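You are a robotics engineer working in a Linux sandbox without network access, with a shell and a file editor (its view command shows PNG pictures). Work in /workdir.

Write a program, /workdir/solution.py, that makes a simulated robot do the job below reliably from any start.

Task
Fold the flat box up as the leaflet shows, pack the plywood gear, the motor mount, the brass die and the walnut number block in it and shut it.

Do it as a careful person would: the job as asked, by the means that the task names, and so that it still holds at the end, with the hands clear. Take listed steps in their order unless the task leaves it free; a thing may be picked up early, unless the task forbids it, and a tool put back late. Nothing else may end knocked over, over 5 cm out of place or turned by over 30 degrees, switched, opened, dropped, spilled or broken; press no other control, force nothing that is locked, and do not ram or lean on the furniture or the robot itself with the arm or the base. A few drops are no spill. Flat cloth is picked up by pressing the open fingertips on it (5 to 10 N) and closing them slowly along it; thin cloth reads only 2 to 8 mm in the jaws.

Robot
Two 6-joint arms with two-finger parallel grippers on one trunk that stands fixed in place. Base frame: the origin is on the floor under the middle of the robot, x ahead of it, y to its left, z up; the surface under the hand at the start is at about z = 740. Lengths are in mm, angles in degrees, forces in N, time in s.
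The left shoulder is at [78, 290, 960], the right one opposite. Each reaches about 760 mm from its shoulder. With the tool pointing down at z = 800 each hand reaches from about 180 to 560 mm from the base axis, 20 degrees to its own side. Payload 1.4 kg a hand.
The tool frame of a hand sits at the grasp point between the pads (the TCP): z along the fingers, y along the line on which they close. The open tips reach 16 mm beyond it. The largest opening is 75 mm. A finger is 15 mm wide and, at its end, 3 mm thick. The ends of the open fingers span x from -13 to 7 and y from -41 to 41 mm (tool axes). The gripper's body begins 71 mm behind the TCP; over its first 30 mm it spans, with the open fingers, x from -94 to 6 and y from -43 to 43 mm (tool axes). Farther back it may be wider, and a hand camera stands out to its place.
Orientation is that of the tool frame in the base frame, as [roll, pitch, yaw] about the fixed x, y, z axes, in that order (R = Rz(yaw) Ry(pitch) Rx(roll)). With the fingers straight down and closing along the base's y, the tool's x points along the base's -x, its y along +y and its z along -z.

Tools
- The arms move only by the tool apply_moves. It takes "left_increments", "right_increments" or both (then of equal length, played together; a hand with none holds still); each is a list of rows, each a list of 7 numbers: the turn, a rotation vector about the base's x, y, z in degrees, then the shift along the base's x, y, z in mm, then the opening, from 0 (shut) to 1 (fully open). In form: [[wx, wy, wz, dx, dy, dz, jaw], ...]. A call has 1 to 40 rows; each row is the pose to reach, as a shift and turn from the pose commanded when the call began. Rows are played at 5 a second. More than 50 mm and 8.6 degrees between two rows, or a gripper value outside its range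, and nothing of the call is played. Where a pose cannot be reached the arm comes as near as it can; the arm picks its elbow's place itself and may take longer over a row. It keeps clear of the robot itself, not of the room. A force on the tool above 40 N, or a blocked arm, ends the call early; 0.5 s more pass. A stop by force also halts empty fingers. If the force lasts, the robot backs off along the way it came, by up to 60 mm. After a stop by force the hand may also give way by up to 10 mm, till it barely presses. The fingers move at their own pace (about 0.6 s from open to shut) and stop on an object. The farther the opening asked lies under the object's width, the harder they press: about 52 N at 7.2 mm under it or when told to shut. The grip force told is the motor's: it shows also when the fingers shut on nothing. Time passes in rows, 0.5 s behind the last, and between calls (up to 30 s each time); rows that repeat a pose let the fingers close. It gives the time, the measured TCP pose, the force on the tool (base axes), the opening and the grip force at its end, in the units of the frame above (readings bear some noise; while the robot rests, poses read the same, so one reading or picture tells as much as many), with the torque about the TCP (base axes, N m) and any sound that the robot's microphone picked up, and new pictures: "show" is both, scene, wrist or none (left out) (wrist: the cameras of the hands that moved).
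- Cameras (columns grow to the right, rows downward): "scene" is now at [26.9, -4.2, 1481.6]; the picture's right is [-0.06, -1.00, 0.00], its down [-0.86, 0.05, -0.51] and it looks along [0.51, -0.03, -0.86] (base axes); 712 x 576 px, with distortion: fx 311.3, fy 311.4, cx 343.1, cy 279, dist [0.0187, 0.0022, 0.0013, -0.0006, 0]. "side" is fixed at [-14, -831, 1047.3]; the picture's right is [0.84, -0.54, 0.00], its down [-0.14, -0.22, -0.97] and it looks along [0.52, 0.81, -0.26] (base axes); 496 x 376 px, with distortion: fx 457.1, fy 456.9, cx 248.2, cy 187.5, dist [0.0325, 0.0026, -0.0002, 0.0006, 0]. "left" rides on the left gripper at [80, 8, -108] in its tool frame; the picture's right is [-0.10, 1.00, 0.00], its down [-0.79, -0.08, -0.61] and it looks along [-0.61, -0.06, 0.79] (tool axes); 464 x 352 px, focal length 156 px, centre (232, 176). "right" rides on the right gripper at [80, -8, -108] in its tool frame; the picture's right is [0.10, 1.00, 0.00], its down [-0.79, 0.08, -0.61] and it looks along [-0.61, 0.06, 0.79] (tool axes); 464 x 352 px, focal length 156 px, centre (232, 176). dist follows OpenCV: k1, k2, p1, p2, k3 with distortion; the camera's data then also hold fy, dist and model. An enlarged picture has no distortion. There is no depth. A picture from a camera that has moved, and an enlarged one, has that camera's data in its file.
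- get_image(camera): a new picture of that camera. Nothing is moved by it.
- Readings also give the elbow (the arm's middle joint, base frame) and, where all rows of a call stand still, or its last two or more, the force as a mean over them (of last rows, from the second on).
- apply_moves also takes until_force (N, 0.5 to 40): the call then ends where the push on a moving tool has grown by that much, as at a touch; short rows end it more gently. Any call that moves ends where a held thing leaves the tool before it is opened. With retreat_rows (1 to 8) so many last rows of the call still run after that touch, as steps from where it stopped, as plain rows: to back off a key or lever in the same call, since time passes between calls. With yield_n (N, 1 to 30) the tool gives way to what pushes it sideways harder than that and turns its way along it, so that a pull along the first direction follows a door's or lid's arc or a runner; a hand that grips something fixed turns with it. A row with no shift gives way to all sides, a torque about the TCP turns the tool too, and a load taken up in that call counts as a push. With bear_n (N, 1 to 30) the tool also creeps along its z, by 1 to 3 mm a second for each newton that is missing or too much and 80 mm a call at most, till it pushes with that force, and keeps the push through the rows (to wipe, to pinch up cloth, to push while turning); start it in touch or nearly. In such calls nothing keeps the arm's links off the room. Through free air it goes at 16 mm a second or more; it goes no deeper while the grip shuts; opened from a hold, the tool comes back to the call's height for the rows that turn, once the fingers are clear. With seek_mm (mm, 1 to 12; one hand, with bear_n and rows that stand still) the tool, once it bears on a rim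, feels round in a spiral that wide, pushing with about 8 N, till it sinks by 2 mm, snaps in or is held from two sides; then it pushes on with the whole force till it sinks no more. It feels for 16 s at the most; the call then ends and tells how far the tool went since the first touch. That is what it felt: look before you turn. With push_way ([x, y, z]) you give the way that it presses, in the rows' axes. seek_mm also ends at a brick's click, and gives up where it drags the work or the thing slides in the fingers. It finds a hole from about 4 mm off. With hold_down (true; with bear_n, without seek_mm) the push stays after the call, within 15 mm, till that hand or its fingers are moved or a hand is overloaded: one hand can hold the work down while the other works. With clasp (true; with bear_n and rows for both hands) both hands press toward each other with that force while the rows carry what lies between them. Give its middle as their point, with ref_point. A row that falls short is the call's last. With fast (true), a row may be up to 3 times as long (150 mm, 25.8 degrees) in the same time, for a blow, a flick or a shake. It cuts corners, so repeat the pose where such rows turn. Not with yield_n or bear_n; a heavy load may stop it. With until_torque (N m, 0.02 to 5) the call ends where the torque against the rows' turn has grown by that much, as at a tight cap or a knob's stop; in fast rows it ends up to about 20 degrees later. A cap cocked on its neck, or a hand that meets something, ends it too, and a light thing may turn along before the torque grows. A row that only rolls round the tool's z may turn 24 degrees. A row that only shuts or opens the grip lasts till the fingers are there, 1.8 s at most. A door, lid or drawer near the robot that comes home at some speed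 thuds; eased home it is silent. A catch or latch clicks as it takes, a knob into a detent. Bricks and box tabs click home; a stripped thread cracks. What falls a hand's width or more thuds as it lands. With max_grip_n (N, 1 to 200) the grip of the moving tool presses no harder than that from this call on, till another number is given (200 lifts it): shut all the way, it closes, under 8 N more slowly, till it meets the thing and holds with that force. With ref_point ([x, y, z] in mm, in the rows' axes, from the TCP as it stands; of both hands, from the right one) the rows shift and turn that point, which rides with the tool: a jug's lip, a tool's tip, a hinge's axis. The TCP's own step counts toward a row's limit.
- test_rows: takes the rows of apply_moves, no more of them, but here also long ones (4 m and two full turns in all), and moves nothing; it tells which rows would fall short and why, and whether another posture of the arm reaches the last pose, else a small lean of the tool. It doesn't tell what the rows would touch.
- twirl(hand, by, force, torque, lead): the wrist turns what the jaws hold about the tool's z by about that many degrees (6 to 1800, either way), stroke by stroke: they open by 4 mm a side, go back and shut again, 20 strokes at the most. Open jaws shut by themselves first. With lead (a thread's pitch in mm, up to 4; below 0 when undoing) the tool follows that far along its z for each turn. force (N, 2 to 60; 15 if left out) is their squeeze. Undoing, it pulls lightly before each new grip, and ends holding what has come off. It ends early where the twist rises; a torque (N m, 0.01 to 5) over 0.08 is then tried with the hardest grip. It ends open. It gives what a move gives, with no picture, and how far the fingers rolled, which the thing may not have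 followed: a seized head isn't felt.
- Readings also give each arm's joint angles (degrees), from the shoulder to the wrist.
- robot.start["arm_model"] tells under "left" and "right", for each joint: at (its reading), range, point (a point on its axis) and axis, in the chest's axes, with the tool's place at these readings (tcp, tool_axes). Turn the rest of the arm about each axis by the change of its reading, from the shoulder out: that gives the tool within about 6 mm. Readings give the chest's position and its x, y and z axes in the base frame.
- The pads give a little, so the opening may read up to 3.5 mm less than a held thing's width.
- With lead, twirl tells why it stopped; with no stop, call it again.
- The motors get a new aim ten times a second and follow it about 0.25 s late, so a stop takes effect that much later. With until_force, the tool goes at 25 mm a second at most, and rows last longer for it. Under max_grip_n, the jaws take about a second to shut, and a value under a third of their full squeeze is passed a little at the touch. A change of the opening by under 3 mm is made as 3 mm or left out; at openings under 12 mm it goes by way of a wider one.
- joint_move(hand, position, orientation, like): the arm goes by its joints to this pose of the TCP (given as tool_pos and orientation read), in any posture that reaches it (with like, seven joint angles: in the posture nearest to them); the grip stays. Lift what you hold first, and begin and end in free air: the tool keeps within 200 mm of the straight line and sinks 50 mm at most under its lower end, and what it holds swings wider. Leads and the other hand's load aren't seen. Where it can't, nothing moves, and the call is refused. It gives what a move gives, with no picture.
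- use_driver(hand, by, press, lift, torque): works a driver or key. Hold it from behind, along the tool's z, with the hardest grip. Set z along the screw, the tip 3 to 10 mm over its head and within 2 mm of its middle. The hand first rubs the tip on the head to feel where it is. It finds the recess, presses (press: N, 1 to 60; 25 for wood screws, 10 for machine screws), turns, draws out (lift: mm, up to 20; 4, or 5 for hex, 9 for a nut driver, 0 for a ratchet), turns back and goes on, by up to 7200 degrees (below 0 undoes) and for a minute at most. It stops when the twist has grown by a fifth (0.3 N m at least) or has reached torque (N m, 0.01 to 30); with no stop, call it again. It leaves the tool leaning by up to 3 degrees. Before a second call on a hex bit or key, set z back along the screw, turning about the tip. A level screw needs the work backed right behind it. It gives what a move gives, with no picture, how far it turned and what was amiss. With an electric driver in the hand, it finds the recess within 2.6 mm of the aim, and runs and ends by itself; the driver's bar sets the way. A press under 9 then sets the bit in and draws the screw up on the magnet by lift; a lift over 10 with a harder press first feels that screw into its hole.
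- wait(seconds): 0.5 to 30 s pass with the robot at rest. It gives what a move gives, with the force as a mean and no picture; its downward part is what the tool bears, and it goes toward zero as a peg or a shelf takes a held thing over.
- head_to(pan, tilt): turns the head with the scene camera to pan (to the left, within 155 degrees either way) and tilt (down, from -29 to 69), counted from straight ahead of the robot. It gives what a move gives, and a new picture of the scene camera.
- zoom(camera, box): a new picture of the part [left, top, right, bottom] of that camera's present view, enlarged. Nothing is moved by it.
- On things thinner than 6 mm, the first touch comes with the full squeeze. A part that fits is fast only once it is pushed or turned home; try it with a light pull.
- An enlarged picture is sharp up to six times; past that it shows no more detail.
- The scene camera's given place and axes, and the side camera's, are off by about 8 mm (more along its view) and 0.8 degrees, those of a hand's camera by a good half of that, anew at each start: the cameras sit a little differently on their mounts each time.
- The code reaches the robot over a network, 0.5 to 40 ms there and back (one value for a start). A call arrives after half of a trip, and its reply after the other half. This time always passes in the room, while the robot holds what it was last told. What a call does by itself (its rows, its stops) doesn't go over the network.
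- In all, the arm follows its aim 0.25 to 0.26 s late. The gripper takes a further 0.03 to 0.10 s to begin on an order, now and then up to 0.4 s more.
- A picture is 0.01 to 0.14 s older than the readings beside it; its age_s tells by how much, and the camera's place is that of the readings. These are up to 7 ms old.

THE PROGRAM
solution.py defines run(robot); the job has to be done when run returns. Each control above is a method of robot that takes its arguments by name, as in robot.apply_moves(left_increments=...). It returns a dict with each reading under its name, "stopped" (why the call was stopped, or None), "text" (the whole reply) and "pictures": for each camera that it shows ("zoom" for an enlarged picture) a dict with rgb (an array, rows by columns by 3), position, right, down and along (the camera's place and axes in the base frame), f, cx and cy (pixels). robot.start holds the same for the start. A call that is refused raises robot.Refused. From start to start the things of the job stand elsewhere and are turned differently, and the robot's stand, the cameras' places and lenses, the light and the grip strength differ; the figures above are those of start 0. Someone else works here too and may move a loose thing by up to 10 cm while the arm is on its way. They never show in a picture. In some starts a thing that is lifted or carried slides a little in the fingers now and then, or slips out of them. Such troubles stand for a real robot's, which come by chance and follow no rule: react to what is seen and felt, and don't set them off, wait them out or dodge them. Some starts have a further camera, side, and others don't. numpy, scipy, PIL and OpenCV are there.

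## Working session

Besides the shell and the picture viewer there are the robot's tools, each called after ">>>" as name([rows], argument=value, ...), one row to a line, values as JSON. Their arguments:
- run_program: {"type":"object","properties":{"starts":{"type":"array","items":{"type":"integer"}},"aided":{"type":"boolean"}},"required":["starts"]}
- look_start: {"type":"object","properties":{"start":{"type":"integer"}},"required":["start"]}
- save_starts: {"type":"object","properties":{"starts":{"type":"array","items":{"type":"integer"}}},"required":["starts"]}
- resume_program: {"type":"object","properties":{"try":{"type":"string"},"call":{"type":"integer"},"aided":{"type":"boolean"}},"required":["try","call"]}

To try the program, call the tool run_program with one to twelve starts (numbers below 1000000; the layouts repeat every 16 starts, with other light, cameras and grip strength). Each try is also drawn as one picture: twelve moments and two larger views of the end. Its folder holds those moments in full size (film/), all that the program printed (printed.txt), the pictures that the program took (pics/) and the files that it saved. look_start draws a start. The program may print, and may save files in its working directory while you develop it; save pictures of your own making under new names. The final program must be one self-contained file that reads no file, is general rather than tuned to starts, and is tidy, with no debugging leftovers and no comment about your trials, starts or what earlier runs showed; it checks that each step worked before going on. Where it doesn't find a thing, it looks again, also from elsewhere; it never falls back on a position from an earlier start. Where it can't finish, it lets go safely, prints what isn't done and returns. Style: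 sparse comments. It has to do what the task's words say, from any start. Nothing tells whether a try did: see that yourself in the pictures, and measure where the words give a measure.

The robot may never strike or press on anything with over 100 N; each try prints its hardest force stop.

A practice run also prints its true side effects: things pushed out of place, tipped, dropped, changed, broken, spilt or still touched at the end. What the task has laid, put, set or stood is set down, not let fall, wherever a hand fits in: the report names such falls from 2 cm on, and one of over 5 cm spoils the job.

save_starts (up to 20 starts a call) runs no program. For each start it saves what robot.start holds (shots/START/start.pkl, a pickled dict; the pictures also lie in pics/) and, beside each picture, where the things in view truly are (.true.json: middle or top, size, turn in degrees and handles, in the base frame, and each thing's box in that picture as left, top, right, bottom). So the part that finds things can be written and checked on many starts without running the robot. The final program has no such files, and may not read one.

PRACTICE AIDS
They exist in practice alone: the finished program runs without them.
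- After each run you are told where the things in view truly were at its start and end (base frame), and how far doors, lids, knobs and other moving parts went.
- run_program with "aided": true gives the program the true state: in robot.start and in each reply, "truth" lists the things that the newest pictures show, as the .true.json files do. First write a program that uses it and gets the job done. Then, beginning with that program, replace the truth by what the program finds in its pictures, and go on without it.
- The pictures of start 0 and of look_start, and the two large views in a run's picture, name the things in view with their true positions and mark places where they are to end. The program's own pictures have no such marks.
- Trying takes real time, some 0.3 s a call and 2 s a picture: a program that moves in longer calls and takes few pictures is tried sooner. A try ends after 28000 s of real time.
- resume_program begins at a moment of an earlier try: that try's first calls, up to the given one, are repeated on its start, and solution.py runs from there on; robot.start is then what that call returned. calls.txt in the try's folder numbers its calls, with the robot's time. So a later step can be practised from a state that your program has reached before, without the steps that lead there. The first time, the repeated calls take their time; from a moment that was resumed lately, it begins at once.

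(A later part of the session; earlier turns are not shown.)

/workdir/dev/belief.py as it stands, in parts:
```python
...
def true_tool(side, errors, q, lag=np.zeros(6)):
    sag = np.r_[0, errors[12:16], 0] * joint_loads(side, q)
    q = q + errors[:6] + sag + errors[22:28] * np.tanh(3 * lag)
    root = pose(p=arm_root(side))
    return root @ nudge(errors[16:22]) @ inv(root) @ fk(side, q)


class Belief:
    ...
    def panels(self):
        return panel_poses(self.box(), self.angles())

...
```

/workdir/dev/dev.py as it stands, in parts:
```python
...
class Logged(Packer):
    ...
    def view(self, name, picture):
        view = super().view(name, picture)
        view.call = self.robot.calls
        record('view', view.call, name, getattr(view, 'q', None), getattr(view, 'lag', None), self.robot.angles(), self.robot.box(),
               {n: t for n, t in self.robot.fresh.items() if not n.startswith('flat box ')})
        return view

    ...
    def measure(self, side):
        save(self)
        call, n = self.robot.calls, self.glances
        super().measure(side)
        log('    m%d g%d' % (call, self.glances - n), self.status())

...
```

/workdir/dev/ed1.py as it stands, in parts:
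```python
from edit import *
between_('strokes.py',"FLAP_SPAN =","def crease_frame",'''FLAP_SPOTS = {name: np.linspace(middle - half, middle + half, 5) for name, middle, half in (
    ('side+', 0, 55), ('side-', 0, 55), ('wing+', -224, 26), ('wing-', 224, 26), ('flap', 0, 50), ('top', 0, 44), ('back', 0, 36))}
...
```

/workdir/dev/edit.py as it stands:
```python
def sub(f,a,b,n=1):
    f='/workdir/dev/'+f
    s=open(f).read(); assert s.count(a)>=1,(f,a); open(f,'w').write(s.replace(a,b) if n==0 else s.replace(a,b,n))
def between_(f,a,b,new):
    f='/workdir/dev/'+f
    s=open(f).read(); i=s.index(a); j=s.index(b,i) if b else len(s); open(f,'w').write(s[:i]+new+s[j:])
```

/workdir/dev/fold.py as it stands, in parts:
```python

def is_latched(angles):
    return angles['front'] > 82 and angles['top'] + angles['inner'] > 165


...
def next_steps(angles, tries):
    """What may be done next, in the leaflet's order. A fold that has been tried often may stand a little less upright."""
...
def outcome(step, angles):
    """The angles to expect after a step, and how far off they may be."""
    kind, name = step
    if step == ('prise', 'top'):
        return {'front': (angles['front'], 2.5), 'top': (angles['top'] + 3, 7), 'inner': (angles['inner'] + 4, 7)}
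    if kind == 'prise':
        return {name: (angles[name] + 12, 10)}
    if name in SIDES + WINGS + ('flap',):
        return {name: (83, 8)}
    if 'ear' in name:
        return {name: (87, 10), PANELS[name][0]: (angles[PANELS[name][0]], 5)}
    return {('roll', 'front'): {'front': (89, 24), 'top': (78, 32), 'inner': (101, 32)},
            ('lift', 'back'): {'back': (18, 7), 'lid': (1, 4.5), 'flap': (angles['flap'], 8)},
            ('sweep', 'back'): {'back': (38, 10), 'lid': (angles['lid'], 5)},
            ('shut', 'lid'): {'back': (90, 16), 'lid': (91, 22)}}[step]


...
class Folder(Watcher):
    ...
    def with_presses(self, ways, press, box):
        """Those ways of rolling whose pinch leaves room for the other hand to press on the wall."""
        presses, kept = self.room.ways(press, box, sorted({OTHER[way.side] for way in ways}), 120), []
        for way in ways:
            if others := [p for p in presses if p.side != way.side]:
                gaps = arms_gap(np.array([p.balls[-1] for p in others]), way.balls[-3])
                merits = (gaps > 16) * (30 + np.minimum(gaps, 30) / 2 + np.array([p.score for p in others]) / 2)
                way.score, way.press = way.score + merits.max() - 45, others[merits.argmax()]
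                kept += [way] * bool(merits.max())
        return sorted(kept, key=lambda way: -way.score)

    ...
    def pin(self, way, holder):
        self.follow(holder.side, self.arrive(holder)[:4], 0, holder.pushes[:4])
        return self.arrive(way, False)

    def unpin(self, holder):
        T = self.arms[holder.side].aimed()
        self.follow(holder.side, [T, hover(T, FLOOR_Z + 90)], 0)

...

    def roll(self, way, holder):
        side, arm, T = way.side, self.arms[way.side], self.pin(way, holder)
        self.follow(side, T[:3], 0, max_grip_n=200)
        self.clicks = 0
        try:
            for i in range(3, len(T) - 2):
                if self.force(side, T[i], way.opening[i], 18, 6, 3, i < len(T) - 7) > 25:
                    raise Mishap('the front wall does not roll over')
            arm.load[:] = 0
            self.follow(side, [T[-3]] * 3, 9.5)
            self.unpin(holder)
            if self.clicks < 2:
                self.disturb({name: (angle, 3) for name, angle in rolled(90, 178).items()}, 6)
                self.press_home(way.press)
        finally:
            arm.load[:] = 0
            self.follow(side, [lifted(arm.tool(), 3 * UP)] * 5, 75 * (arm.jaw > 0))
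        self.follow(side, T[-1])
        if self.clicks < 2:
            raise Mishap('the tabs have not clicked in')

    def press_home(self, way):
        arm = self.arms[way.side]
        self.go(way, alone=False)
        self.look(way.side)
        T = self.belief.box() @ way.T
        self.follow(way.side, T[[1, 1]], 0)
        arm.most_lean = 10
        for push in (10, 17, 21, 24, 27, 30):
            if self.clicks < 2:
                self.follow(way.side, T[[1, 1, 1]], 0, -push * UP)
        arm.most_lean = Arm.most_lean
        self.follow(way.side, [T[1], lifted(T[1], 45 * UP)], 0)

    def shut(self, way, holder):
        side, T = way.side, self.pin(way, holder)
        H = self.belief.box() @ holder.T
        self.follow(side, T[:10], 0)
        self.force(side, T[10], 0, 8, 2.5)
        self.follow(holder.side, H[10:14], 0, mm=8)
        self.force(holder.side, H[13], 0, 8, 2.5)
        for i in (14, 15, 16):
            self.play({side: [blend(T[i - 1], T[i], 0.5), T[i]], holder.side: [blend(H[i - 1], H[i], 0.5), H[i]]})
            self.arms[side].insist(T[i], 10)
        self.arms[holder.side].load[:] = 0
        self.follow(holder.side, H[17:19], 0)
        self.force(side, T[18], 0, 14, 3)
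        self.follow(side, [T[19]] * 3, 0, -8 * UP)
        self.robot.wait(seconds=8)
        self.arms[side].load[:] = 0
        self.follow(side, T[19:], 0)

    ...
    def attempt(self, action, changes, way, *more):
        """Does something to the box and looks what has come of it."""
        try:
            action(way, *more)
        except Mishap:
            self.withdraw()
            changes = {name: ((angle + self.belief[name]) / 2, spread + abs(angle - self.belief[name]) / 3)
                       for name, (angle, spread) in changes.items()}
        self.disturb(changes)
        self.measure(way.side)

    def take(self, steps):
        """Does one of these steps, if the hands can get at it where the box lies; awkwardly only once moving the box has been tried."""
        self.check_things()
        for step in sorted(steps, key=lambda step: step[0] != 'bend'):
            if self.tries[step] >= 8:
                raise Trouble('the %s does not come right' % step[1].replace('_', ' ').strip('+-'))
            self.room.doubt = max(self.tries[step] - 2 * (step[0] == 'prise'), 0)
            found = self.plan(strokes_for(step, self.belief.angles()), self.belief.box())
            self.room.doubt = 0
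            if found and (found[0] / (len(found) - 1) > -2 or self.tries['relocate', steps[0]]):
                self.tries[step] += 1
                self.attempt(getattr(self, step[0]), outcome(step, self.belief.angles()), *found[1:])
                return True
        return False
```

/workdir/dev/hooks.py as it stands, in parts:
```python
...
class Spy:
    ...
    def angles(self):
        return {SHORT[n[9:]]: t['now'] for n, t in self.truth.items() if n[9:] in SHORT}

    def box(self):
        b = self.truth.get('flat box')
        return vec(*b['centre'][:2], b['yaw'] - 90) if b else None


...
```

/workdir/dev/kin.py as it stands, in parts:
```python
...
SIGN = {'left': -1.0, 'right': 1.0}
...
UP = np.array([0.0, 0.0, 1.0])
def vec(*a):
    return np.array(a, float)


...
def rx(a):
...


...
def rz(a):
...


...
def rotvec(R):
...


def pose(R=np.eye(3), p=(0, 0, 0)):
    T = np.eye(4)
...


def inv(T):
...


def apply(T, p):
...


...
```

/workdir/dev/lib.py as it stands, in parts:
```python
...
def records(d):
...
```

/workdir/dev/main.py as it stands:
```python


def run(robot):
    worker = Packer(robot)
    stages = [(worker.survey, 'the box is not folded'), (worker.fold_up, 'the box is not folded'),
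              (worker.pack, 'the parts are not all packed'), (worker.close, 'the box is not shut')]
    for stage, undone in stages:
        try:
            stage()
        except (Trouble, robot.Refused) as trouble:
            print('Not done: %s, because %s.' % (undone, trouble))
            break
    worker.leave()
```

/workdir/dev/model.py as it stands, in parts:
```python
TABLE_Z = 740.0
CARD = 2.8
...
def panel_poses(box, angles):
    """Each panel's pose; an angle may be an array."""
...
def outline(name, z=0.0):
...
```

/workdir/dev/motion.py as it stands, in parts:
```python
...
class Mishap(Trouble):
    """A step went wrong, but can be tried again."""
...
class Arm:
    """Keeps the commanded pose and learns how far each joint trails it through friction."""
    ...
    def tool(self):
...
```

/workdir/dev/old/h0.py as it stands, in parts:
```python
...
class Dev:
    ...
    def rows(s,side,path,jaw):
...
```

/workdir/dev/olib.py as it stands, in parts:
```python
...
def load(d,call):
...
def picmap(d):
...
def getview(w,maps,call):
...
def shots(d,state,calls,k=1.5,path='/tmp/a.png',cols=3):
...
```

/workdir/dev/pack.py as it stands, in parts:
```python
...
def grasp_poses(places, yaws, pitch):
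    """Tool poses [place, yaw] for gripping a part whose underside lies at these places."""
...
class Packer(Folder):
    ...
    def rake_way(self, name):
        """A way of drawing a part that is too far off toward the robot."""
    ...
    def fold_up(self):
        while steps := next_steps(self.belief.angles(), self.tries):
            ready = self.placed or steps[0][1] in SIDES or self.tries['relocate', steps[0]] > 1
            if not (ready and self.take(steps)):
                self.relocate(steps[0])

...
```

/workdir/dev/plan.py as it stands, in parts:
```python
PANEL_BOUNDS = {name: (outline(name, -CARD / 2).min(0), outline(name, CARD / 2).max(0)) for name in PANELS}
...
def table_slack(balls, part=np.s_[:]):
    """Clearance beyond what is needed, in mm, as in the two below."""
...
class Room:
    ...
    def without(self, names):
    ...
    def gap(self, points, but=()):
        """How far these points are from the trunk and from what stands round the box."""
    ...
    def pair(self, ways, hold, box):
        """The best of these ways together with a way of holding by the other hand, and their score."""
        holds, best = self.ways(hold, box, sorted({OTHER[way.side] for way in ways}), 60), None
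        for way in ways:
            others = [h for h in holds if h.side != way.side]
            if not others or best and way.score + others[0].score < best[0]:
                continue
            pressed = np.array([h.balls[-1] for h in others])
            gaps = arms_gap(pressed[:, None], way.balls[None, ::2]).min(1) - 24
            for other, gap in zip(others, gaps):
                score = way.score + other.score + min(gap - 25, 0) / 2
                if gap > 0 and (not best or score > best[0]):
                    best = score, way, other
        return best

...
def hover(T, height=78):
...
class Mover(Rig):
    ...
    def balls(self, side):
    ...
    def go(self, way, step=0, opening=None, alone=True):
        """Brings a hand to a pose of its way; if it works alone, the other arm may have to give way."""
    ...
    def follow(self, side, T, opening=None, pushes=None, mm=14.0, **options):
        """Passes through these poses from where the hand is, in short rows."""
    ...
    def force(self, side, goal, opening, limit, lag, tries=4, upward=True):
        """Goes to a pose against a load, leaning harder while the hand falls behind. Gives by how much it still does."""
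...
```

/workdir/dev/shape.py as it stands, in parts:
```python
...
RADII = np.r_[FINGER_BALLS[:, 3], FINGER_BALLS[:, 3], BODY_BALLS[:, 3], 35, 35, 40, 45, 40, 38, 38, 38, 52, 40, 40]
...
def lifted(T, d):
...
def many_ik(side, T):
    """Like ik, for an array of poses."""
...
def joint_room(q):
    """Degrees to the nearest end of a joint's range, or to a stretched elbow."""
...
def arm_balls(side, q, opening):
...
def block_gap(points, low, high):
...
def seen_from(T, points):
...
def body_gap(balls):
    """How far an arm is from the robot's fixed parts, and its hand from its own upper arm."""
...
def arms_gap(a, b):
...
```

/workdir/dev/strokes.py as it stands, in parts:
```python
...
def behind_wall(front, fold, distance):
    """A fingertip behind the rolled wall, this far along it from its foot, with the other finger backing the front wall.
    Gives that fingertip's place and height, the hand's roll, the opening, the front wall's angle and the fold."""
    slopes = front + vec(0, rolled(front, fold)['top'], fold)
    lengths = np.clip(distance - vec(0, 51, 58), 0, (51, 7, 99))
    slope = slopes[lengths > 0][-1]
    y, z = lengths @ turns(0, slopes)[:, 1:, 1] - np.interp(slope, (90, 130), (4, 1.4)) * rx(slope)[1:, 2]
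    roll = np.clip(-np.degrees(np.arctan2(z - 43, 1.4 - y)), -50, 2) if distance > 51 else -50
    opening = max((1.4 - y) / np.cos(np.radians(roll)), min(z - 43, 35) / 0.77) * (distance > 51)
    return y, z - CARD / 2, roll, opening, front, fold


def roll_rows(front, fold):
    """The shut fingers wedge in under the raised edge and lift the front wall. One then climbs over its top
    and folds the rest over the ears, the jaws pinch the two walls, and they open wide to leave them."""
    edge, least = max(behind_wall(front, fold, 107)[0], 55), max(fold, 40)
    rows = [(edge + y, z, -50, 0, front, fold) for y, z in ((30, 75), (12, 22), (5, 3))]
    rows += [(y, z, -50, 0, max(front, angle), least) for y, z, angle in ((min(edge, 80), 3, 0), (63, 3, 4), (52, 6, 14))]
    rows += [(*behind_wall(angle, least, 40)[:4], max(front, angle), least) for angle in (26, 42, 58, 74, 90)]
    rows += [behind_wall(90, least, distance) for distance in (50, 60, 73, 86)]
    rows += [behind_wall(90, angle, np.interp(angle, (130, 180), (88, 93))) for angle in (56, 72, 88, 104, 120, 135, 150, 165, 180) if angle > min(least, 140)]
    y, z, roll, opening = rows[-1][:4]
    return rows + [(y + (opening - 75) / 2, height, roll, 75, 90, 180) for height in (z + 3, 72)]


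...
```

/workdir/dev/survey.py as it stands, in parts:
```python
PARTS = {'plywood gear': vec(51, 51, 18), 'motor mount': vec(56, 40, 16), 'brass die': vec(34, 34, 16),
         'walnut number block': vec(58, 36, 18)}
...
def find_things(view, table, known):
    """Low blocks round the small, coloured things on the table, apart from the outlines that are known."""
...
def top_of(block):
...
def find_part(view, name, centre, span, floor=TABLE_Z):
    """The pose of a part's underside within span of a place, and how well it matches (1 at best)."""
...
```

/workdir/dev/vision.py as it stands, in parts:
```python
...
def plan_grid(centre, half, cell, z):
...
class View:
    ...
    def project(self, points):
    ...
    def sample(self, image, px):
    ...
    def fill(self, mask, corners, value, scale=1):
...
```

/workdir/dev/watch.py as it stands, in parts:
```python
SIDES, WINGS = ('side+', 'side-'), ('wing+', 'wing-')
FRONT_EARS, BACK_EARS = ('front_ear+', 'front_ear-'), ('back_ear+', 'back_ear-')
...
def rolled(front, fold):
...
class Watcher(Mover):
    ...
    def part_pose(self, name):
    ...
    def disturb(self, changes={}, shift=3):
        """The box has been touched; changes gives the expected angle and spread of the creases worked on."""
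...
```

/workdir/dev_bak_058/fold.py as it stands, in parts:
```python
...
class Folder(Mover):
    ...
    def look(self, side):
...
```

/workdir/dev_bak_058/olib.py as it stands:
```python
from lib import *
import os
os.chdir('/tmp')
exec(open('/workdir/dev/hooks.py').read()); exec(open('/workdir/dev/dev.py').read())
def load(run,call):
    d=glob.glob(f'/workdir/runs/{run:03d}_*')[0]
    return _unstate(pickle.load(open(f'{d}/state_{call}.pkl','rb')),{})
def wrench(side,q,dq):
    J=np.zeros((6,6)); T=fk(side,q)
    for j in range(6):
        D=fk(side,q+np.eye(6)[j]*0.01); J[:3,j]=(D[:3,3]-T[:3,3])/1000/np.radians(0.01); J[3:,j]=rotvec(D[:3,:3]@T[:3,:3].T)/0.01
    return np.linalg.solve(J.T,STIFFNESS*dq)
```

```bash
cd /workdir/dev; cat > ed2.py <<'E'
from edit import *
# roll rows
between_('strokes.py','    roll = np.clip(-np.degrees(np.arctan2(z - 43','    return y, z - CARD / 2, roll','''    across = 1.4 + 43 * np.cos(np.radians(front)) + np.interp(fold, (150, 180), (3, 0)) - y
    roll = np.clip(-np.degrees(np.arctan2(z - 43, across)), -50, 2) if distance > 51 else -50
    opening = max(across / np.cos(np.radians(roll)), min(z - 43, 35) / 0.77) * (distance > 51)
''')
between_('strokes.py','    rows += [behind_wall(90, angle, np.interp','    y, z, roll, opening = rows[-1][:4]','''    rows += [behind_wall(np.interp(angle, (60, 100, 125, 180), (90, 81, 81, 90)), angle, np.interp(angle, (130, 180), (90, 93)))
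             for angle in (56, 72, 88, 104, 120, 135, 150, 165, 180) if angle > min(least, 140)]
''')
sub('strokes.py','''    and folds the rest over the ears, the jaws pinch the two walls, and they open wide to leave them."""''',
'''    and folds the rest over the ears, with the front wall let back a little lest it jam between the sides.
    The jaws pinch the two walls, and they open wide to leave them."""''')
sub('fold.py',"angles['front'] > 82 and angles['top'] + angles['inner'] > 165","angles['front'] > 75 and angles['top'] + angles['inner'] > 150")
sub('fold.py',"""    return {('roll', 'front'): {'front': (89, 24), 'top': (78, 32), 'inner': (101, 32)},
""","""    return {('roll', 'front'): {'top': (78, 2), 'inner': (101, 2), **dict.fromkeys(('front',) + SIDES + FRONT_EARS, (89.5, 2))},
""")
between_('fold.py','    def roll(self, way, holder):','    def shut(self','''    def roll(self, way, holder):
        side, arm, T = way.side, self.arms[way.side], self.pin(way, holder)
        self.follow(side, T[:3], 0, max_grip_n=200)
        self.clicks *= self.belief['front'] > 75
        try:
            for i in range(3, len(T) - 2):
                if self.force(side, T[i], way.opening[i], 18, 6, 3, i < len(T) - 7) > 25:
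                    raise Mishap('the front wall does not roll over')
            arm.load[:] = 0
            self.follow(side, [T[-3]] * 3, 9.5)
            if self.clicks < 2:
                self.unpin(holder)
                self.disturb({name: (angle, 3) for name, angle in rolled(90, 178).items()}, 6)
                self.press_home(way.press)
        finally:
            arm.load[:] = 0
            self.follow(side, [lifted(arm.tool(), 3 * UP)] * 5, 75 * (arm.jaw > 0))
        self.follow(side, T[-1])
        self.unpin(holder)

    def press_home(self, way):
        arm = self.arms[way.side]
        self.go(way, alone=False)
        self.look(way.side)
        T = self.belief.box() @ way.T
        self.follow(way.side, T[[1, 1]], 0)
        arm.most_lean = 10
        for push in (10, 17, 21, 24, 27, 30):
            if self.clicks < 2:
                self.follow(way.side, T[[1, 1, 1]], 0, -push * UP)
        arm.most_lean = Arm.most_lean
        self.follow(way.side, T[[1, 1]], 0, -5 * UP)

''')
sub('fold.py',"gaps = arms_gap(np.array([p.balls[-1] for p in others]), way.balls[-3])","gaps = arms_gap(np.array([p.balls[-1] for p in others])[:, None], way.balls[-3:]).min(1)")
sub('fold.py',"""        self.disturb(changes)
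        self.measure(way.side)
""","""        if action == self.roll:
            changes = outcome(('roll', 'front'), {}) if self.clicks > 1 else HALF_LATCHED if self.clicks else UNROLLED
        self.disturb(changes)
        self.measure(way.side)
""")
sub('fold.py',"""

def is_latched(angles):""","""

HALF_LATCHED = {'front': (88, 20), 'top': (76, 25), 'inner': (98, 25)}
UNROLLED = {'front': (45, 20), 'top': (25, 25), 'inner': (45, 25), **dict.fromkeys(SIDES, (83, 4))}


def is_latched(angles):""")
sub('fold.py',"if self.tries[step] >= 8:","if self.tries[step] >= 8 + 4 * (step[0] == 'prise'):")
sub('pack.py',"""        while steps := next_steps(self.belief.angles(), self.tries):
""","""        while steps := next_steps(self.belief.angles(), self.tries):
            if is_latched(self.belief.angles()) and self.clicks < 2 and self.tries['roll', 'front'] < 3:
                steps = [('roll', 'front')]
""")
sub('plan.py',"""            pressed = np.array([h.balls[-1] for h in others])
            gaps = arms_gap(pressed[:, None], way.balls[None, ::2]).min(1) - 24
""","""            raised, pressed = np.array([h.balls[[0, -1], None] for h in others]).swapaxes(0, 1)
            gaps = np.minimum(arms_gap(pressed, way.balls[::2]).min(1) - 24, arms_gap(raised, way.balls[[-3, -1]]).min(1) - 18)
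""")
E
python3 ed2.py; cat > t3.py <<'E'
from olib import *
d=glob.glob('/workdir/runs/065_start30')[0]
print(sorted(int(re.findall(r'(\d+).pkl',f)[0]) for f in glob.glob(d+'/state_*.pkl'))[-6:])
shots('065_start30',507,[507,510,511,520,546,499],k=1.0)
E
OMP_NUM_THREADS=1 python3 t3.py
```

```text
[544, 556, 569, 575, 578, 590]
```

View /tmp/a.png

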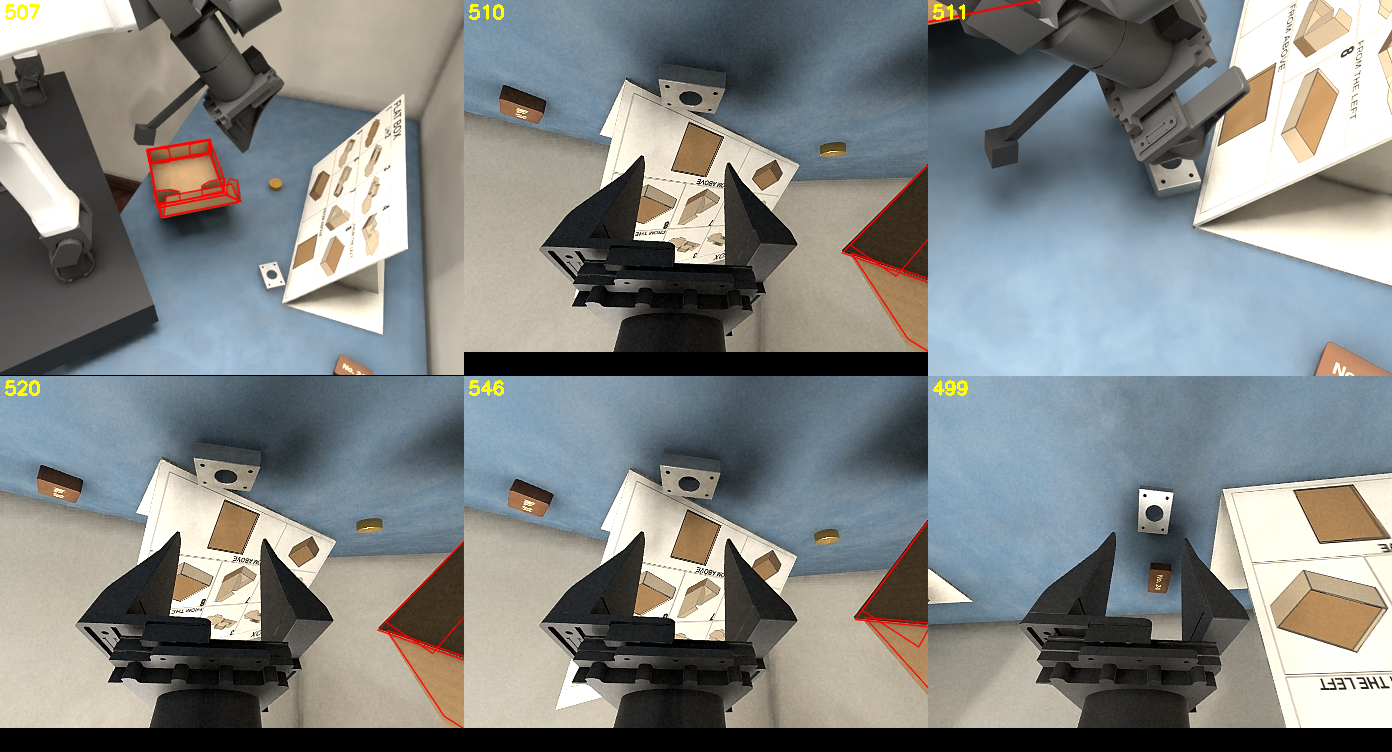

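```bash
cd /workdir/dev; cat > t3.py <<'E'
from olib import *
import time
d=glob.glob('/workdir/runs/065_start30')[0]
w=load('065_start30',507); maps=picmap(d)
for c in (510,511,520,528,537,546,499):
    v=getview(w,maps,c)
    T,m=find_part(v,'motor mount',(412,-426) if c!=499 else (354,-559),30); print(c,T[:2,3],round(m,2))
w=load('065_start30',590)
for n,b in w.room.blocks.items(): print(n,b[0][:3,3],rotvec(b[0][:3,:3])[2].round(),b[1],b[2])
print(w.room.table)
name='plywood gear'
box=w.belief.box()
for pitch,width,picks in w.picks(name,box,w.belief.angles()): print(pitch,len(picks),picks and picks[0].score)
th=[n for n in w.room.blocks if n.startswith('thing')]
with w.room.without(th):
    for pitch,width,picks in w.picks(name,box,w.belief.angles()): print('wo',pitch,len(picks),picks and picks[0].score)
    print(w.rake_way(name))
print(w.rake_way(name))
import cv2
p=[f for f in sorted(glob.glob(d+'/pics/*scene.png'))]
im=cv2.imread(d+'/pics/000_scene.png'); cv2.imwrite('/tmp/a.png',cv2.resize(im[:400,100:600],None,fx=2,fy=2))
E
OMP_NUM_THREADS=1 python3 t3.py
```

```text
510 [ 409. -424.] 0.56
511 [ 409. -425.] 0.5
520 [ 409. -424.] 0.56
528 [ 409. -424.] 0.55
537 [ 409. -425.] 0.55
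546 [ 411. -425.] 0.65
499 [ 354. -559.] 0.96
wall 0 [ 626.2 -637.2    0. ] -45.0 [    0. -2000.     0.] [ 500. 2000. 2500.]
wall 1 [492.2 483.7   0. ] 45.0 [    0. -2000.     0.] [ 500. 2000. 2500.]
wall 3 [-329.9 -324.2    0. ] -136.0 [    0. -2000.     0.] [ 500. 2000. 2500.]
leaflet [ 540. -340.  740.] -118.0 [-210.    0. -150.] [210. 335.   0.]
thing 8018 [609. 180. 740.] 56.0 [-72.4 -23.3  -0. ] [72.4 23.3 32. ]
plywood gear [706. 151. 740.] 33.0 [-25.5 -25.5   0. ] [25.5 25.5 18. ]
motor mount [385.2 -99.6 742.8] 78.0 [-28. -20.   0.] [28. 20. 16.]
walnut number block [333.3 -30.3 742.8] 80.0 [-29. -18.   0.] [29. 18. 18.]
brass die [328.5 -95.3 742.8] 78.0 [-17. -17.   0.] [17. 17. 16.]
(array([[  0.7,   0.7,   0. ,   0. ],
       [ -0.7,   0.7,   0. ,   0. ],
       [  0. ,   0. ,   1. , 740. ],
       [  0. ,   0. ,   0. ,   1. ]]), array([ 199.7, -312.5, -500. ]), array([893.4, 690.1, 500. ]))
0 0 []
12 0 []
-12 0 []
24 0 []
-24 0 []
35 0 []
-35 0 []
45 0 []
-45 0 []
wo 0 0 []
wo 12 0 []
wo -12 0 []
wo 24 0 []
wo -24 0 []
wo 35 0 []
wo -35 0 []
wo 45 0 []
wo -45 3 -10.877250400822966
<lib.Way object at 0x7f8b93d69e50>
None
```

View /tmp/a.png

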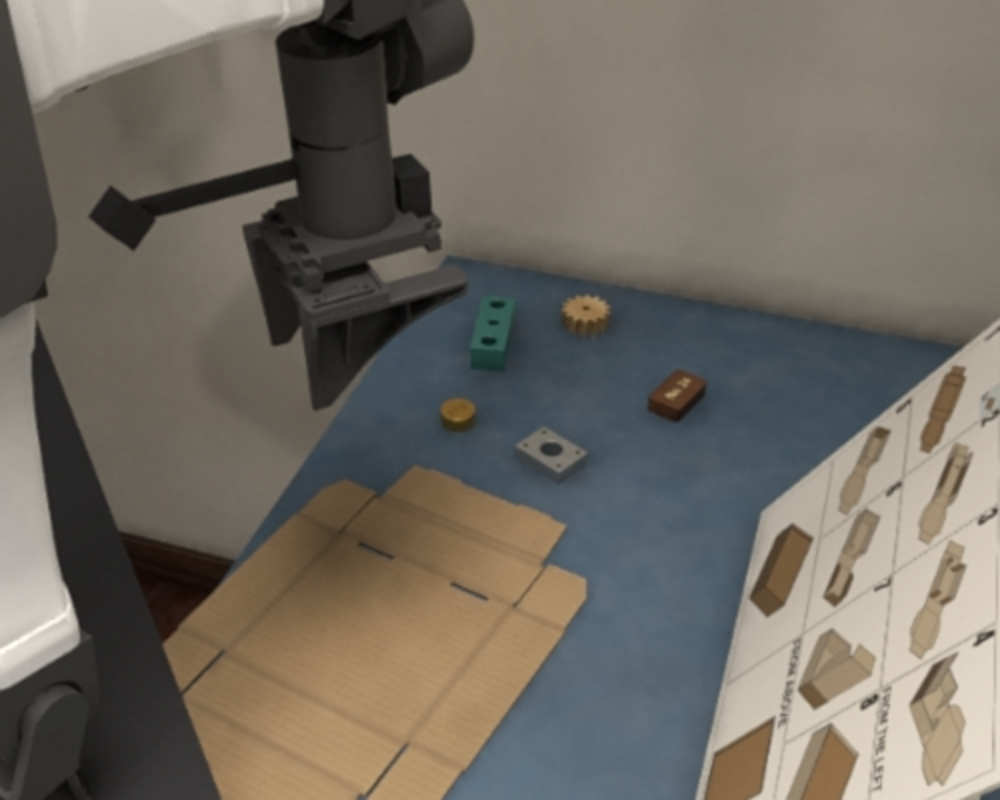

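```bash
cd /workdir/dev; cat off.py | head -40; cat dry.py; python3 - <<'E'
import json,glob
for s in range(16):
    f=glob.glob(f'/workdir/shots/{s}/pics/*scene.true.json')+glob.glob(f'/workdir/shots/{s}/*scene.true.json')
    if not f: print(s,'none'); continue
    t=json.load(open(f[0])); t=t if isinstance(t,list) else t.get('things',t)
    print(s,[(x['name'],[round(a) for a in x['centre'][:2]],[round(a) for a in x['size']]) for x in t if not x['name'].startswith(('flat box','plywood gear','motor mount','brass die','walnut'))  and 'centre' in x])
E
```

```text
import json,pickle,glob,time,os
import numpy as np, cv2
from PIL import Image
def start(i): return pickle.load(open(f'/workdir/shots/{i}/start.pkl','rb'))
def truth(i):
    T={}
    for f in glob.glob(f'/workdir/shots/{i}/pics/*.true.json'):
        for t in json.load(open(f))['things']: T[t['name']]=t
    return T
def loadpic(path):
    p=json.load(open(path.replace('.png','.json')))
    p={k:(np.array(v) if isinstance(v,list) else v) for k,v in p.items()}
    p['rgb']=np.array(Image.open(path).convert('RGB'))
    return p
def proj(p,X):
    X=np.asarray(X,float)-p['position']
    z=X@p['along']; x=X@p['right']/z; y=X@p['down']/z
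    if 'dist' in p:
        k1,k2,p1,p2,k3=p['dist']; r2=x*x+y*y; g=1+k1*r2+k2*r2**2+k3*r2**3
        x,y=x*g+2*p1*x*y+p2*(r2+2*x*x), y*g+p1*(r2+2*y*y)+2*p2*x*y
    u=np.stack([p['f']*x+p['cx'],p.get('fy',p['f'])*y+p['cy']],-1)
    u[z<1]=-1e4
    return u
def rect(p,X):
    u=proj(p,X).astype(np.float32)
    return cv2.remap(p['rgb'],u[...,0],u[...,1],cv2.INTER_LINEAR)
def montage(ims,cols,path,scale=1):
    ims=[np.array(Image.open(i).convert('RGB')) if isinstance(i,str) else i for i in ims]
    if scale!=1: ims=[cv2.resize(i,None,fx=scale,fy=scale,interpolation=cv2.INTER_AREA) for i in ims]
    h=max(i.shape[0] for i in ims); w=max(i.shape[1] for i in ims)
    M=np.zeros((h*((len(ims)+cols-1)//cols),w*cols,3),np.uint8)
    for k,i in enumerate(ims): M[k//cols*h:k//cols*h+i.shape[0],k%cols*w:k%cols*w+i.shape[1]]=i
    Image.fromarray(M).save(path)
"""Dry run of the planning with a kinematic stand-in for the robot."""
from lib import *
import sys, traceback
exec(open('/workdir/dev/main.py').read())
class Fake:
    Refused=KeyError
    def __init__(s,i):
        s.start=start(i); s.T={a:measured_pose(s.start,a) for a in SIGN}; s.w={a:75. for a in SIGN}; s.t=0; s.calls=0; s.hold=None
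    def reply(s):
        r={'stopped':None,'text':'click click' if 0 else ''}
        for a in SIGN:
            q=many_ik(a,s.T[a]); r[a+'_joint angles']=np.insert(q,2,0); r[a+'_gripper_width']=s.w[a]
        return r
    def apply_moves(s,**k):
        s.calls+=1; n=0
        for a in SIGN:
            rows=k.get(a+'_increments')
            if rows: r=np.array(rows[-1]); s.T[a]=pose(rot(r[:3])@s.T[a][:3,:3],s.T[a][:3,3]+r[3:6]); s.w[a]=max(75*r[6],s.hold or 0); n=len(rows)
        s.t+=n/5+0.5
        return s.reply()
    def joint_move(s,**k): return s.reply()
    def wait(s,seconds): s.t+=seconds
Arm.expected_lag=lambda self,q,way:np.zeros(6); Arm.learn=lambda *a:None
class Dry(Packer):
    def look(s,*c): s.robot.t+=0.3
    def picture(s,n): return None
    def check_things(s): pass
    def spot(s,name,*a):
        if name not in s.room.blocks: s.set_part(name,s.moved)
        return True
    def fit(s,*a): return True
    def measure(s,side): s.settle_for(s.belief.vague())
    def take(s,steps):
        t=time.time(); before=Counter(s.tries); ok=super().take(steps); st=list(s.tries-before)
        if VERB or not ok: print('  ',st or ('none of',steps),'%.0fs'%(time.time()-t),round(s.robot.t),flush=True)
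        return ok
    def plan(s,c,box):
        s.lastplan=super().plan(c,box); return s.lastplan
    def attempt(s,action,changes,way,*more):
        if action.__name__=='carry': s.notes.append('CARRY%s%.0f(%.0f,%.0f,%.0f)'%(way.side[0].upper(),way.score,*more[0][:2,3],np.degrees(np.arctan2(more[0][1,0],more[0][0,0]))))
        else: s.notes.append('%s%s%.0f'%(action.__name__[:2],way.side[0].upper(),s.lastplan[0]))
        if action.__name__=='bend' and np.degrees(np.arccos(-way.T[:,2,2].max()))<42 and s.belief[list(changes)[0]]<54: changes={list(changes)[0]:(72,5)}
        if action.__name__=='prise':
            n=list(changes)[-1]; changes={'top':(20,5)} if n=='inner' else {n:(35,5)}
        super().attempt(action,changes,way,*more)
    def withdraw(s):
        e=sys.exc_info()[1]
        if e: print('   MISHAP',e,[f.name for f in traceback.extract_tb(e.__traceback__)][1:],flush=True)
        super().withdraw()
    def transfer(s,name,way,put,packing):
        s.robot.hold=put.opening[-1]-11; a=s.part_pose(name)[:2,3]
        try: super().transfer(name,way,put,packing)
        finally: s.robot.hold=None
        if not packing: s.notes.append('%s%s%.0f>(%.0f,%.0f)'%(name.split()[-1],way.side[0].upper(),way.score,*s.part_pose(name)[:2,3]))
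        else: s.notes.append('pk%s%.0f/%.0f'%(way.side[0].upper(),way.score,put.score))
    def rake(s,name,way):
        T=s.belief.box()@way.T; s.moved=lifted(s.part_pose(name),0.85*(T[5]-T[4])[:3,3]); super().rake(name,way); s.notes.append('rake%s%s%.0f'%(name.split()[-1],way.side[0].upper(),way.score))
    def seek(s):
        for n in PARTS:
            if n not in s.room.blocks: s.set_part(n,pose(p=s.last_seen[n]))
    def best_places(s,*a):
        t=time.time(); r=super().best_places(*a); print('   places %.0fs'%(time.time()-t),[(round(a),len(p)) for a,b,p,c in r[:4]],flush=True); return r
def setup(i):
    w=Dry(Fake(i)); w.notes=[]; tr=truth(i); b=w.belief; b.x[:56]=0
    b.put_box((*tr['flat box']['centre'][:2],tr['flat box']['yaw']-90),0.1,0.1)
    b.observe(w.wide,PANELS,(20,10,6,4,3)); w.wanted=(); w.map_room([w.wide]); w.wanted=tuple(PARTS)
    for n in list(w.room.blocks):
        if n.startswith('thing') and w.room.blocks[n][0][1,3]>-350: del w.room.blocks[n]
    known={0:(640,270,40),6:(610,230,60),13:(640,230,50),11:(330,470,0)}
    for n,t in tr.items():
        if n in PARTS: w.set_part(n,pose(rz(t['yaw']*(PARTS[n][0]!=PARTS[n][1])),(*t['centre'][:2],TABLE_Z)))
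    c=tr.get('carriage')
    if c: c=(*c['centre'][:2],c['yaw'])
    else:
        th=[t for t in find_things(w.wide,w.room.table,[]) if max(t[2][:2])>40 and t[0][1,3]>0 and w.wide.sample(w.wide.hue,w.wide.project(apply(t[0],[(14,0,28),(0,14,28)]))).max()>0.12]
        c=(*th[0][0][:2,3],np.degrees(np.arctan2(th[0][0][1,0],th[0][0][0,0]))+90*(th[0][2][1]>th[0][2][0])) if th else known.get(i)
    if c: w.room.blocks['thing']=pose(rz(c[2]),(*c[:2],TABLE_Z)),vec(-52,-22,0),vec(52,22,32)
    return w
VERB=0
if __name__=='__main__':
    VERB='v' in sys.argv
    for i in [int(a) for a in sys.argv[1:] if a.isdigit()]:
        t0=time.time(); w=setup(i); print('==',i,w.belief['box'].round(),flush=True)
        try:
            for side in ('left','right'): assert w.park(side,parks=PARKS[::-1])
            w.fold_up(); w.pack(); w.close(); w.leave()
        except Trouble as e: print('   TROUBLE',e)
        except Exception: print(traceback.format_exc()[-600:])
        print('  ',' '.join(w.notes)); print('   robot %.0f s, %d calls, cpu %.0f s'%(w.robot.t,w.robot.calls,time.time()-t0),flush=True)
0 []
1 [('carriage', [255, 435], [96, 36, 28])]
2 []
3 [('carriage', [488, 127], [96, 36, 28])]
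4 []
5 []
6 [('box leaflet', [551, -376], [420, 193, 265])]
7 [('carriage', [523, 92], [96, 36, 28])]
8 [('carriage', [255, 485], [96, 36, 28])]
9 []
10 [('carriage', [523, 163], [96, 36, 28]), ('box leaflet', [476, -488], [420, 193, 265])]
11 [('carriage', [355, 285], [96, 36, 28])]
12 [('carriage', [523, 163], [96, 36, 28])]
13 [('box leaflet', [504, -398], [420, 193, 265])]
14 []
15 []
```

```bash
cd /workdir/dev; cat > ed2.py <<'E'
from edit import *
between_('survey.py','def find_things(','def top_of','''def find_things(view, table, known, height=28):
    """Low blocks round the small, coloured things on the table, apart from the outlines that are known."""
    mask = np.zeros(view.size[::-1], np.uint8)
    for corners in known:
        view.fill(mask, corners, 1)
    grid = plan_grid((450, 0), 900, 3, TABLE_Z)
    px = view.project(grid)
    coloured = ((np.abs(view.tint) > 0.25) | (view.hue > 0.1)) * (1 - view.table)
    foot, top = (ndimage.binary_fill_holes(view.sample(coloured, view.project(grid + z * UP)) > 0.5) for z in (0, height - 4))
    foot &= (block_gap(apply(inv(table[0]), grid), *table[1:]) < -10) & ~ndimage.binary_dilation(view.sample(mask, px), iterations=5)
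    labels = ndimage.label(ndimage.binary_opening(foot & top, iterations=3))[0]
    things = []
    for number, window in enumerate(ndimage.find_objects(labels), 1):
        centre, size, turn = cv2.minAreaRect(np.float32(grid[window][labels[window] == number][:, :2]))
        if max(size) < 190:
            half = vec(*size, 0) / 2 + (3, 3, 0)
            things.append((pose(rz(turn), (*centre, TABLE_Z)), -half, half + height * UP))
    return things


''')
E
python3 ed2.py; cat > t3.py <<'E'
from olib import *
for run,st in (('065_start30',46),('065_start24',46),('065_start18',46),('065_start21',46),('065_start22',46),('065_start20',46)):
    d=glob.glob('/workdir/runs/'+run)[0]
    states=sorted(int(re.findall(r'(\d+).pkl',f)[0]) for f in glob.glob(d+'/state_*.pkl'))
    w=load(run,states[0]); maps=picmap(d)
    recs=[r for r in maps[1].values() if r[2]=='scene' and r[1]<=states[0] and r[1] in maps[0] and maps[0][r[1]].endswith('scene.png')]
    tr=[r[7].get('carriage') for r in maps[1].values() if r[7].get('carriage')]
    print(run,tr and (tr[0]['centre'],tr[0]['yaw']))
    for r in recs:
        v=getview(w,maps,r[1]); blocks=w.room.blocks
        known=[apply(T, outline(name)) for name, T in w.belief.panels().items()]+[top_of(blocks[name]) for name in ['leaflet', *PARTS] if name in blocks]
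        print('  ',r[1],[(b[0][:2,3].round(),rotvec(b[0][:3,:3])[2].round(),(2*b[2][:2]).round()) for b in find_things(v,w.room.table,known)])
        if run.endswith('30'): keep=find_things(v,w.room.table,known)
    if run.endswith('30'):
        w=load('065_start30',590); w.room.blocks['thing 8018']=keep[0]
        for pitch,width,picks in w.picks('plywood gear',w.belief.box(),w.belief.angles()): print(pitch,len(picks),picks and picks[0].score)
        r=w.rake_way('plywood gear'); print(r and r.score)
E
OMP_NUM_THREADS=1 python3 t3.py
```

```text
065_start30 ([594.0, 163.0, 754.0], -124.0)
   3 [(array([600., 165.]), np.float64(56.0), array([114.,  47.]))]
   24 [(array([600., 165.]), np.float64(56.0), array([114.,  47.]))]
   45 [(array([600., 165.]), np.float64(56.0), array([114.,  47.]))]
0 0 []
12 0 []
-12 0 []
24 0 []
-24 0 []
35 0 []
-35 0 []
45 0 []
-45 0 []
None
065_start24 ([255.0, 485.0, 754.0], -79.0)
   3 [(array([250., 487.]), np.float64(11.0), array([ 45., 106.])), (array([ 430., -517.]), np.float64(45.0), array([53., 38.]))]
   24 [(array([250., 487.]), np.float64(11.0), array([ 45., 106.])), (array([ 430., -517.]), np.float64(45.0), array([53., 38.]))]
   46 [(array([250., 486.]), np.float64(12.0), array([ 46., 107.])), (array([ 430., -517.]), np.float64(45.0), array([53., 38.]))]
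065_start18 ([523.0, 163.0, 754.0], -124.0)
   3 [(array([526., 170.]), np.float64(56.0), array([105.,  46.]))]
   24 [(array([526., 170.]), np.float64(56.0), array([105.,  46.]))]
   45 [(array([526., 169.]), np.float64(56.0), array([105.,  45.]))]
065_start21 ([559.0, 198.0, 754.0], -124.0)
   3 [(array([560., 188.]), np.float64(56.0), array([111.,  51.])), (array([596., 110.]), np.float64(45.0), array([31., 53.]))]
   24 [(array([ -55., -675.]), np.float64(45.0), array([114.,  59.])), (array([560., 187.]), np.float64(55.0), array([110.,  51.])), (array([596., 110.]), np.float64(45.0), array([31., 53.]))]
   45 [(array([583., 211.]), np.float64(45.0), array([42., 40.])), (array([603., 105.]), np.float64(45.0), array([27., 36.]))]
065_start22 ([594.0, 233.0, 754.0], -124.0)
   3 [(array([  -8., -626.]), np.float64(45.0), array([89., 53.])), (array([596., 226.]), np.float64(55.0), array([105.,  45.]))]
   24 [(array([596., 226.]), np.float64(56.0), array([106.,  45.]))]
   45 [(array([  -9., -627.]), np.float64(45.0), array([87., 53.])), (array([596., 226.]), np.float64(55.0), array([106.,  44.]))]
065_start20 ([523.0, 92.0, 754.0], -124.0)
   3 [(array([ -59., -757.]), np.float64(45.0), array([53., 51.])), (array([527.,  89.]), np.float64(56.0), array([107.,  46.]))]
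   24 [(array([ -59., -757.]), np.float64(45.0), array([53., 51.])), (array([526.,  89.]), np.float64(56.0), array([106.,  46.]))]
   45 [(array([ -60., -756.]), np.float64(45.0), array([53., 53.])), (array([526.,  89.]), np.float64(56.0), array([108.,  46.]))]
```

```bash
cd /workdir/dev; cat > t3.py <<'E'
from olib import *
w=load('065_start30',590); name='plywood gear'
w.room.blocks['thing 8018']=pose(rz(56),(598,163,740)),vec(-55,-22,0),vec(55,22,28)
box=w.belief.box(); P=w.part_pose(name)
for side in SIGN:
  for pitch in (35,-35,40,-40,45,-45,50,-50,55,-55,60,-60):
    for roll in (0,10,-10):
        yaws=np.arange(0,360,5.)
        T=P@grasp_poses([(0,0,0)],yaws,pitch)[0]@pose(rx(roll))
        q=many_ik(side,T); ok=joint_room(q)>2
        if not ok.any() or roll: continue
        balls=arm_balls(side,q[ok],70)
        th=w.room.blocks['thing 8018']; gap=block_gap(seen_from(th[0],balls),*th[1:])-RADII
        hov=joint_room(many_ik(side,hover(inv(box)@T,75)@np.eye(4)))
        print(side,pitch,'yaws',yaws[ok][[0,-1]],'room',joint_room(q[ok]).max().round(1),'table',table_slack(balls).max().round(1),'thing',gap.min(1).round()[::2],'ball',gap.argmin(1)[::2])
E
OMP_NUM_THREADS=1 python3 t3.py
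```

```text
left -45 yaws [290. 340.] room 13.2 table 2.7 thing [  9.   8.   3.  -6. -15. -14.] ball [46 46 46 46 46 46]
left -50 yaws [280. 350.] room 19.3 table -10.5 thing [ 17.   9.   8.   2.  -8. -22. -20.  -4.] ball [46 46 46 46 46 46 46 46]
left -55 yaws [275. 355.] room 23.7 table -23.8 thing [ 14.  12.   9.   6.  -2. -14. -29. -11.   4.] ball [25 46 46 46 46 46 46 46 46]
left -60 yaws [  0. 355.] room 26.9 table -37.1 thing [  8.   9.  11.   9.   5.  -2. -14. -27. -11.   3.] ball [10 25 46 46 46 46 46 46 46 46]
```

```bash
cd /workdir/dev; python3 calls.py 065_start30 486 494 | cut -c1-230; cat > t3.py <<'E'
from olib import *
w=load('065_start30',494); d=glob.glob('/workdir/runs/065_start30')[0]
for r in records(d):
    if r[0]=='call' and 489<=r[1]<=493:
        rep=r[4]; B={}
        for side in SIGN:
            q=np.delete(np.array(rep[side+'_joint angles']),2)
            B[side]=arm_balls(side,many_ik(side,true_tool(side,w.belief[side],q)),0)
        print(r[1],'arms',arms_gap(B['left'],B['right']).round(),'body',body_gap(B['left']).round())
        for lid in (0,14,24,34):
            P=panel_poses(w.belief.box(),{**w.belief.angles(),'back':91,'lid':lid})
            g={n:(block_gap(seen_from(T,B['left']),*PANEL_BOUNDS[n])-RADII) for n,T in P.items() if n in ('lid','flap','wing+','wing-')}
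            print('   ',lid,{n:(int(v.min()),int(v.argmin())) for n,v in g.items()}, 'fore',{n:int(v[-8:-3].min()) for n,v in g.items()})
        if r[1]==491: print(np.round(B['left'][-11:]).tolist(), rep['left_joint angles'])
E
OMP_NUM_THREADS=1 python3 t3.py | tail -17
```

```text
486 l 7 w0/0 g42 tips [[-17, 16, 87], [-17, 16, 87]] z [-0.3 -0.1 -0.9] F [ 4 -2  0] lag [-0.4  1.9 -0.8  0.6 -1.  -1.1] q [44 40 84 41 75 34] 
488 l 11 w0/0 g42 tips [[-13, 19, -2], [-13, 19, -2]] z [-0.3 -0.1 -0.9] F [ 0  1 22] lag [-0.3 -7.1 -3.7 -0.8 -5.5  0.7] q [45 49 90 27 76 35] 
489 r 21 w0/0 g41 tips [[-312, 19, 8], [-312, 19, 8]] z [ 0.4 -0.1 -0.9] F [1 1 2] lag [ 0.7 -0.9 -0.5  0.9  1.5 -0.9] q [-45  28 138  22  64  36] 
491 r 30 w0/0 g41 tips [[-75, 20, 168], [-75, 20, 168]] z [ 0.3 -0.1 -0.9] F [-2 -8  0] lag [-1.6 -1.1  2.2  3.5  3.1 -1.8] q [ 17  -8 131  40  75 103] 
492 wait
493 r 17 w0/0 g41 tips [[-260, 18, 124], [-260, 18, 124]] z [ 0.4 -0.1 -0.9] F [-3  2  0] lag [ 0.5 -0.9  1.2 -1.3 -1.   1.6] q [-34   0 136  46  62  49] 
494 l 9 w0/0 g42 tips [[-19, 15, 90], [-19, 15, 90]] z [-0.3 -0.1 -0.9] F [ 0  1 -2] lag [-0.4  1.7  1.3 -1.4 -0.7 -0. ] q [44 40 83 41 76 35] 
489 arms 245.0 body 57.0
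    0 {'lid': (47, 30), 'flap': (13, 48), 'wing+': (42, 30), 'wing-': (20, 48)} fore {'lid': 93, 'flap': 52, 'wing+': 76, 'wing-': 105}
    14 {'lid': (11, 48), 'flap': (-26, 48), 'wing+': (35, 46), 'wing-': (4, 48)} fore {'lid': 61, 'flap': 24, 'wing+': 62, 'wing-': 93}
    24 {'lid': (-13, 48), 'flap': (-34, 47), 'wing+': (18, 44), 'wing-': (3, 48)} fore {'lid': 44, 'flap': 21, 'wing+': 63, 'wing-': 94}
    34 {'lid': (-19, 47), 'flap': (-27, 41), 'wing+': (-1, 44), 'wing-': (3, 48)} fore {'lid': 39, 'flap': 33, 'wing+': 63, 'wing-': 93}Traceback (most recent call last):
  File "/workdir/dev/t3.py", line 7, in <module>
    q=np.delete(np.array(rep[side+'_joint angles']),2)
                         ~~~^^^^^^^^^^^^^^^^^^^^^^
KeyError: 'left_joint angles'
```

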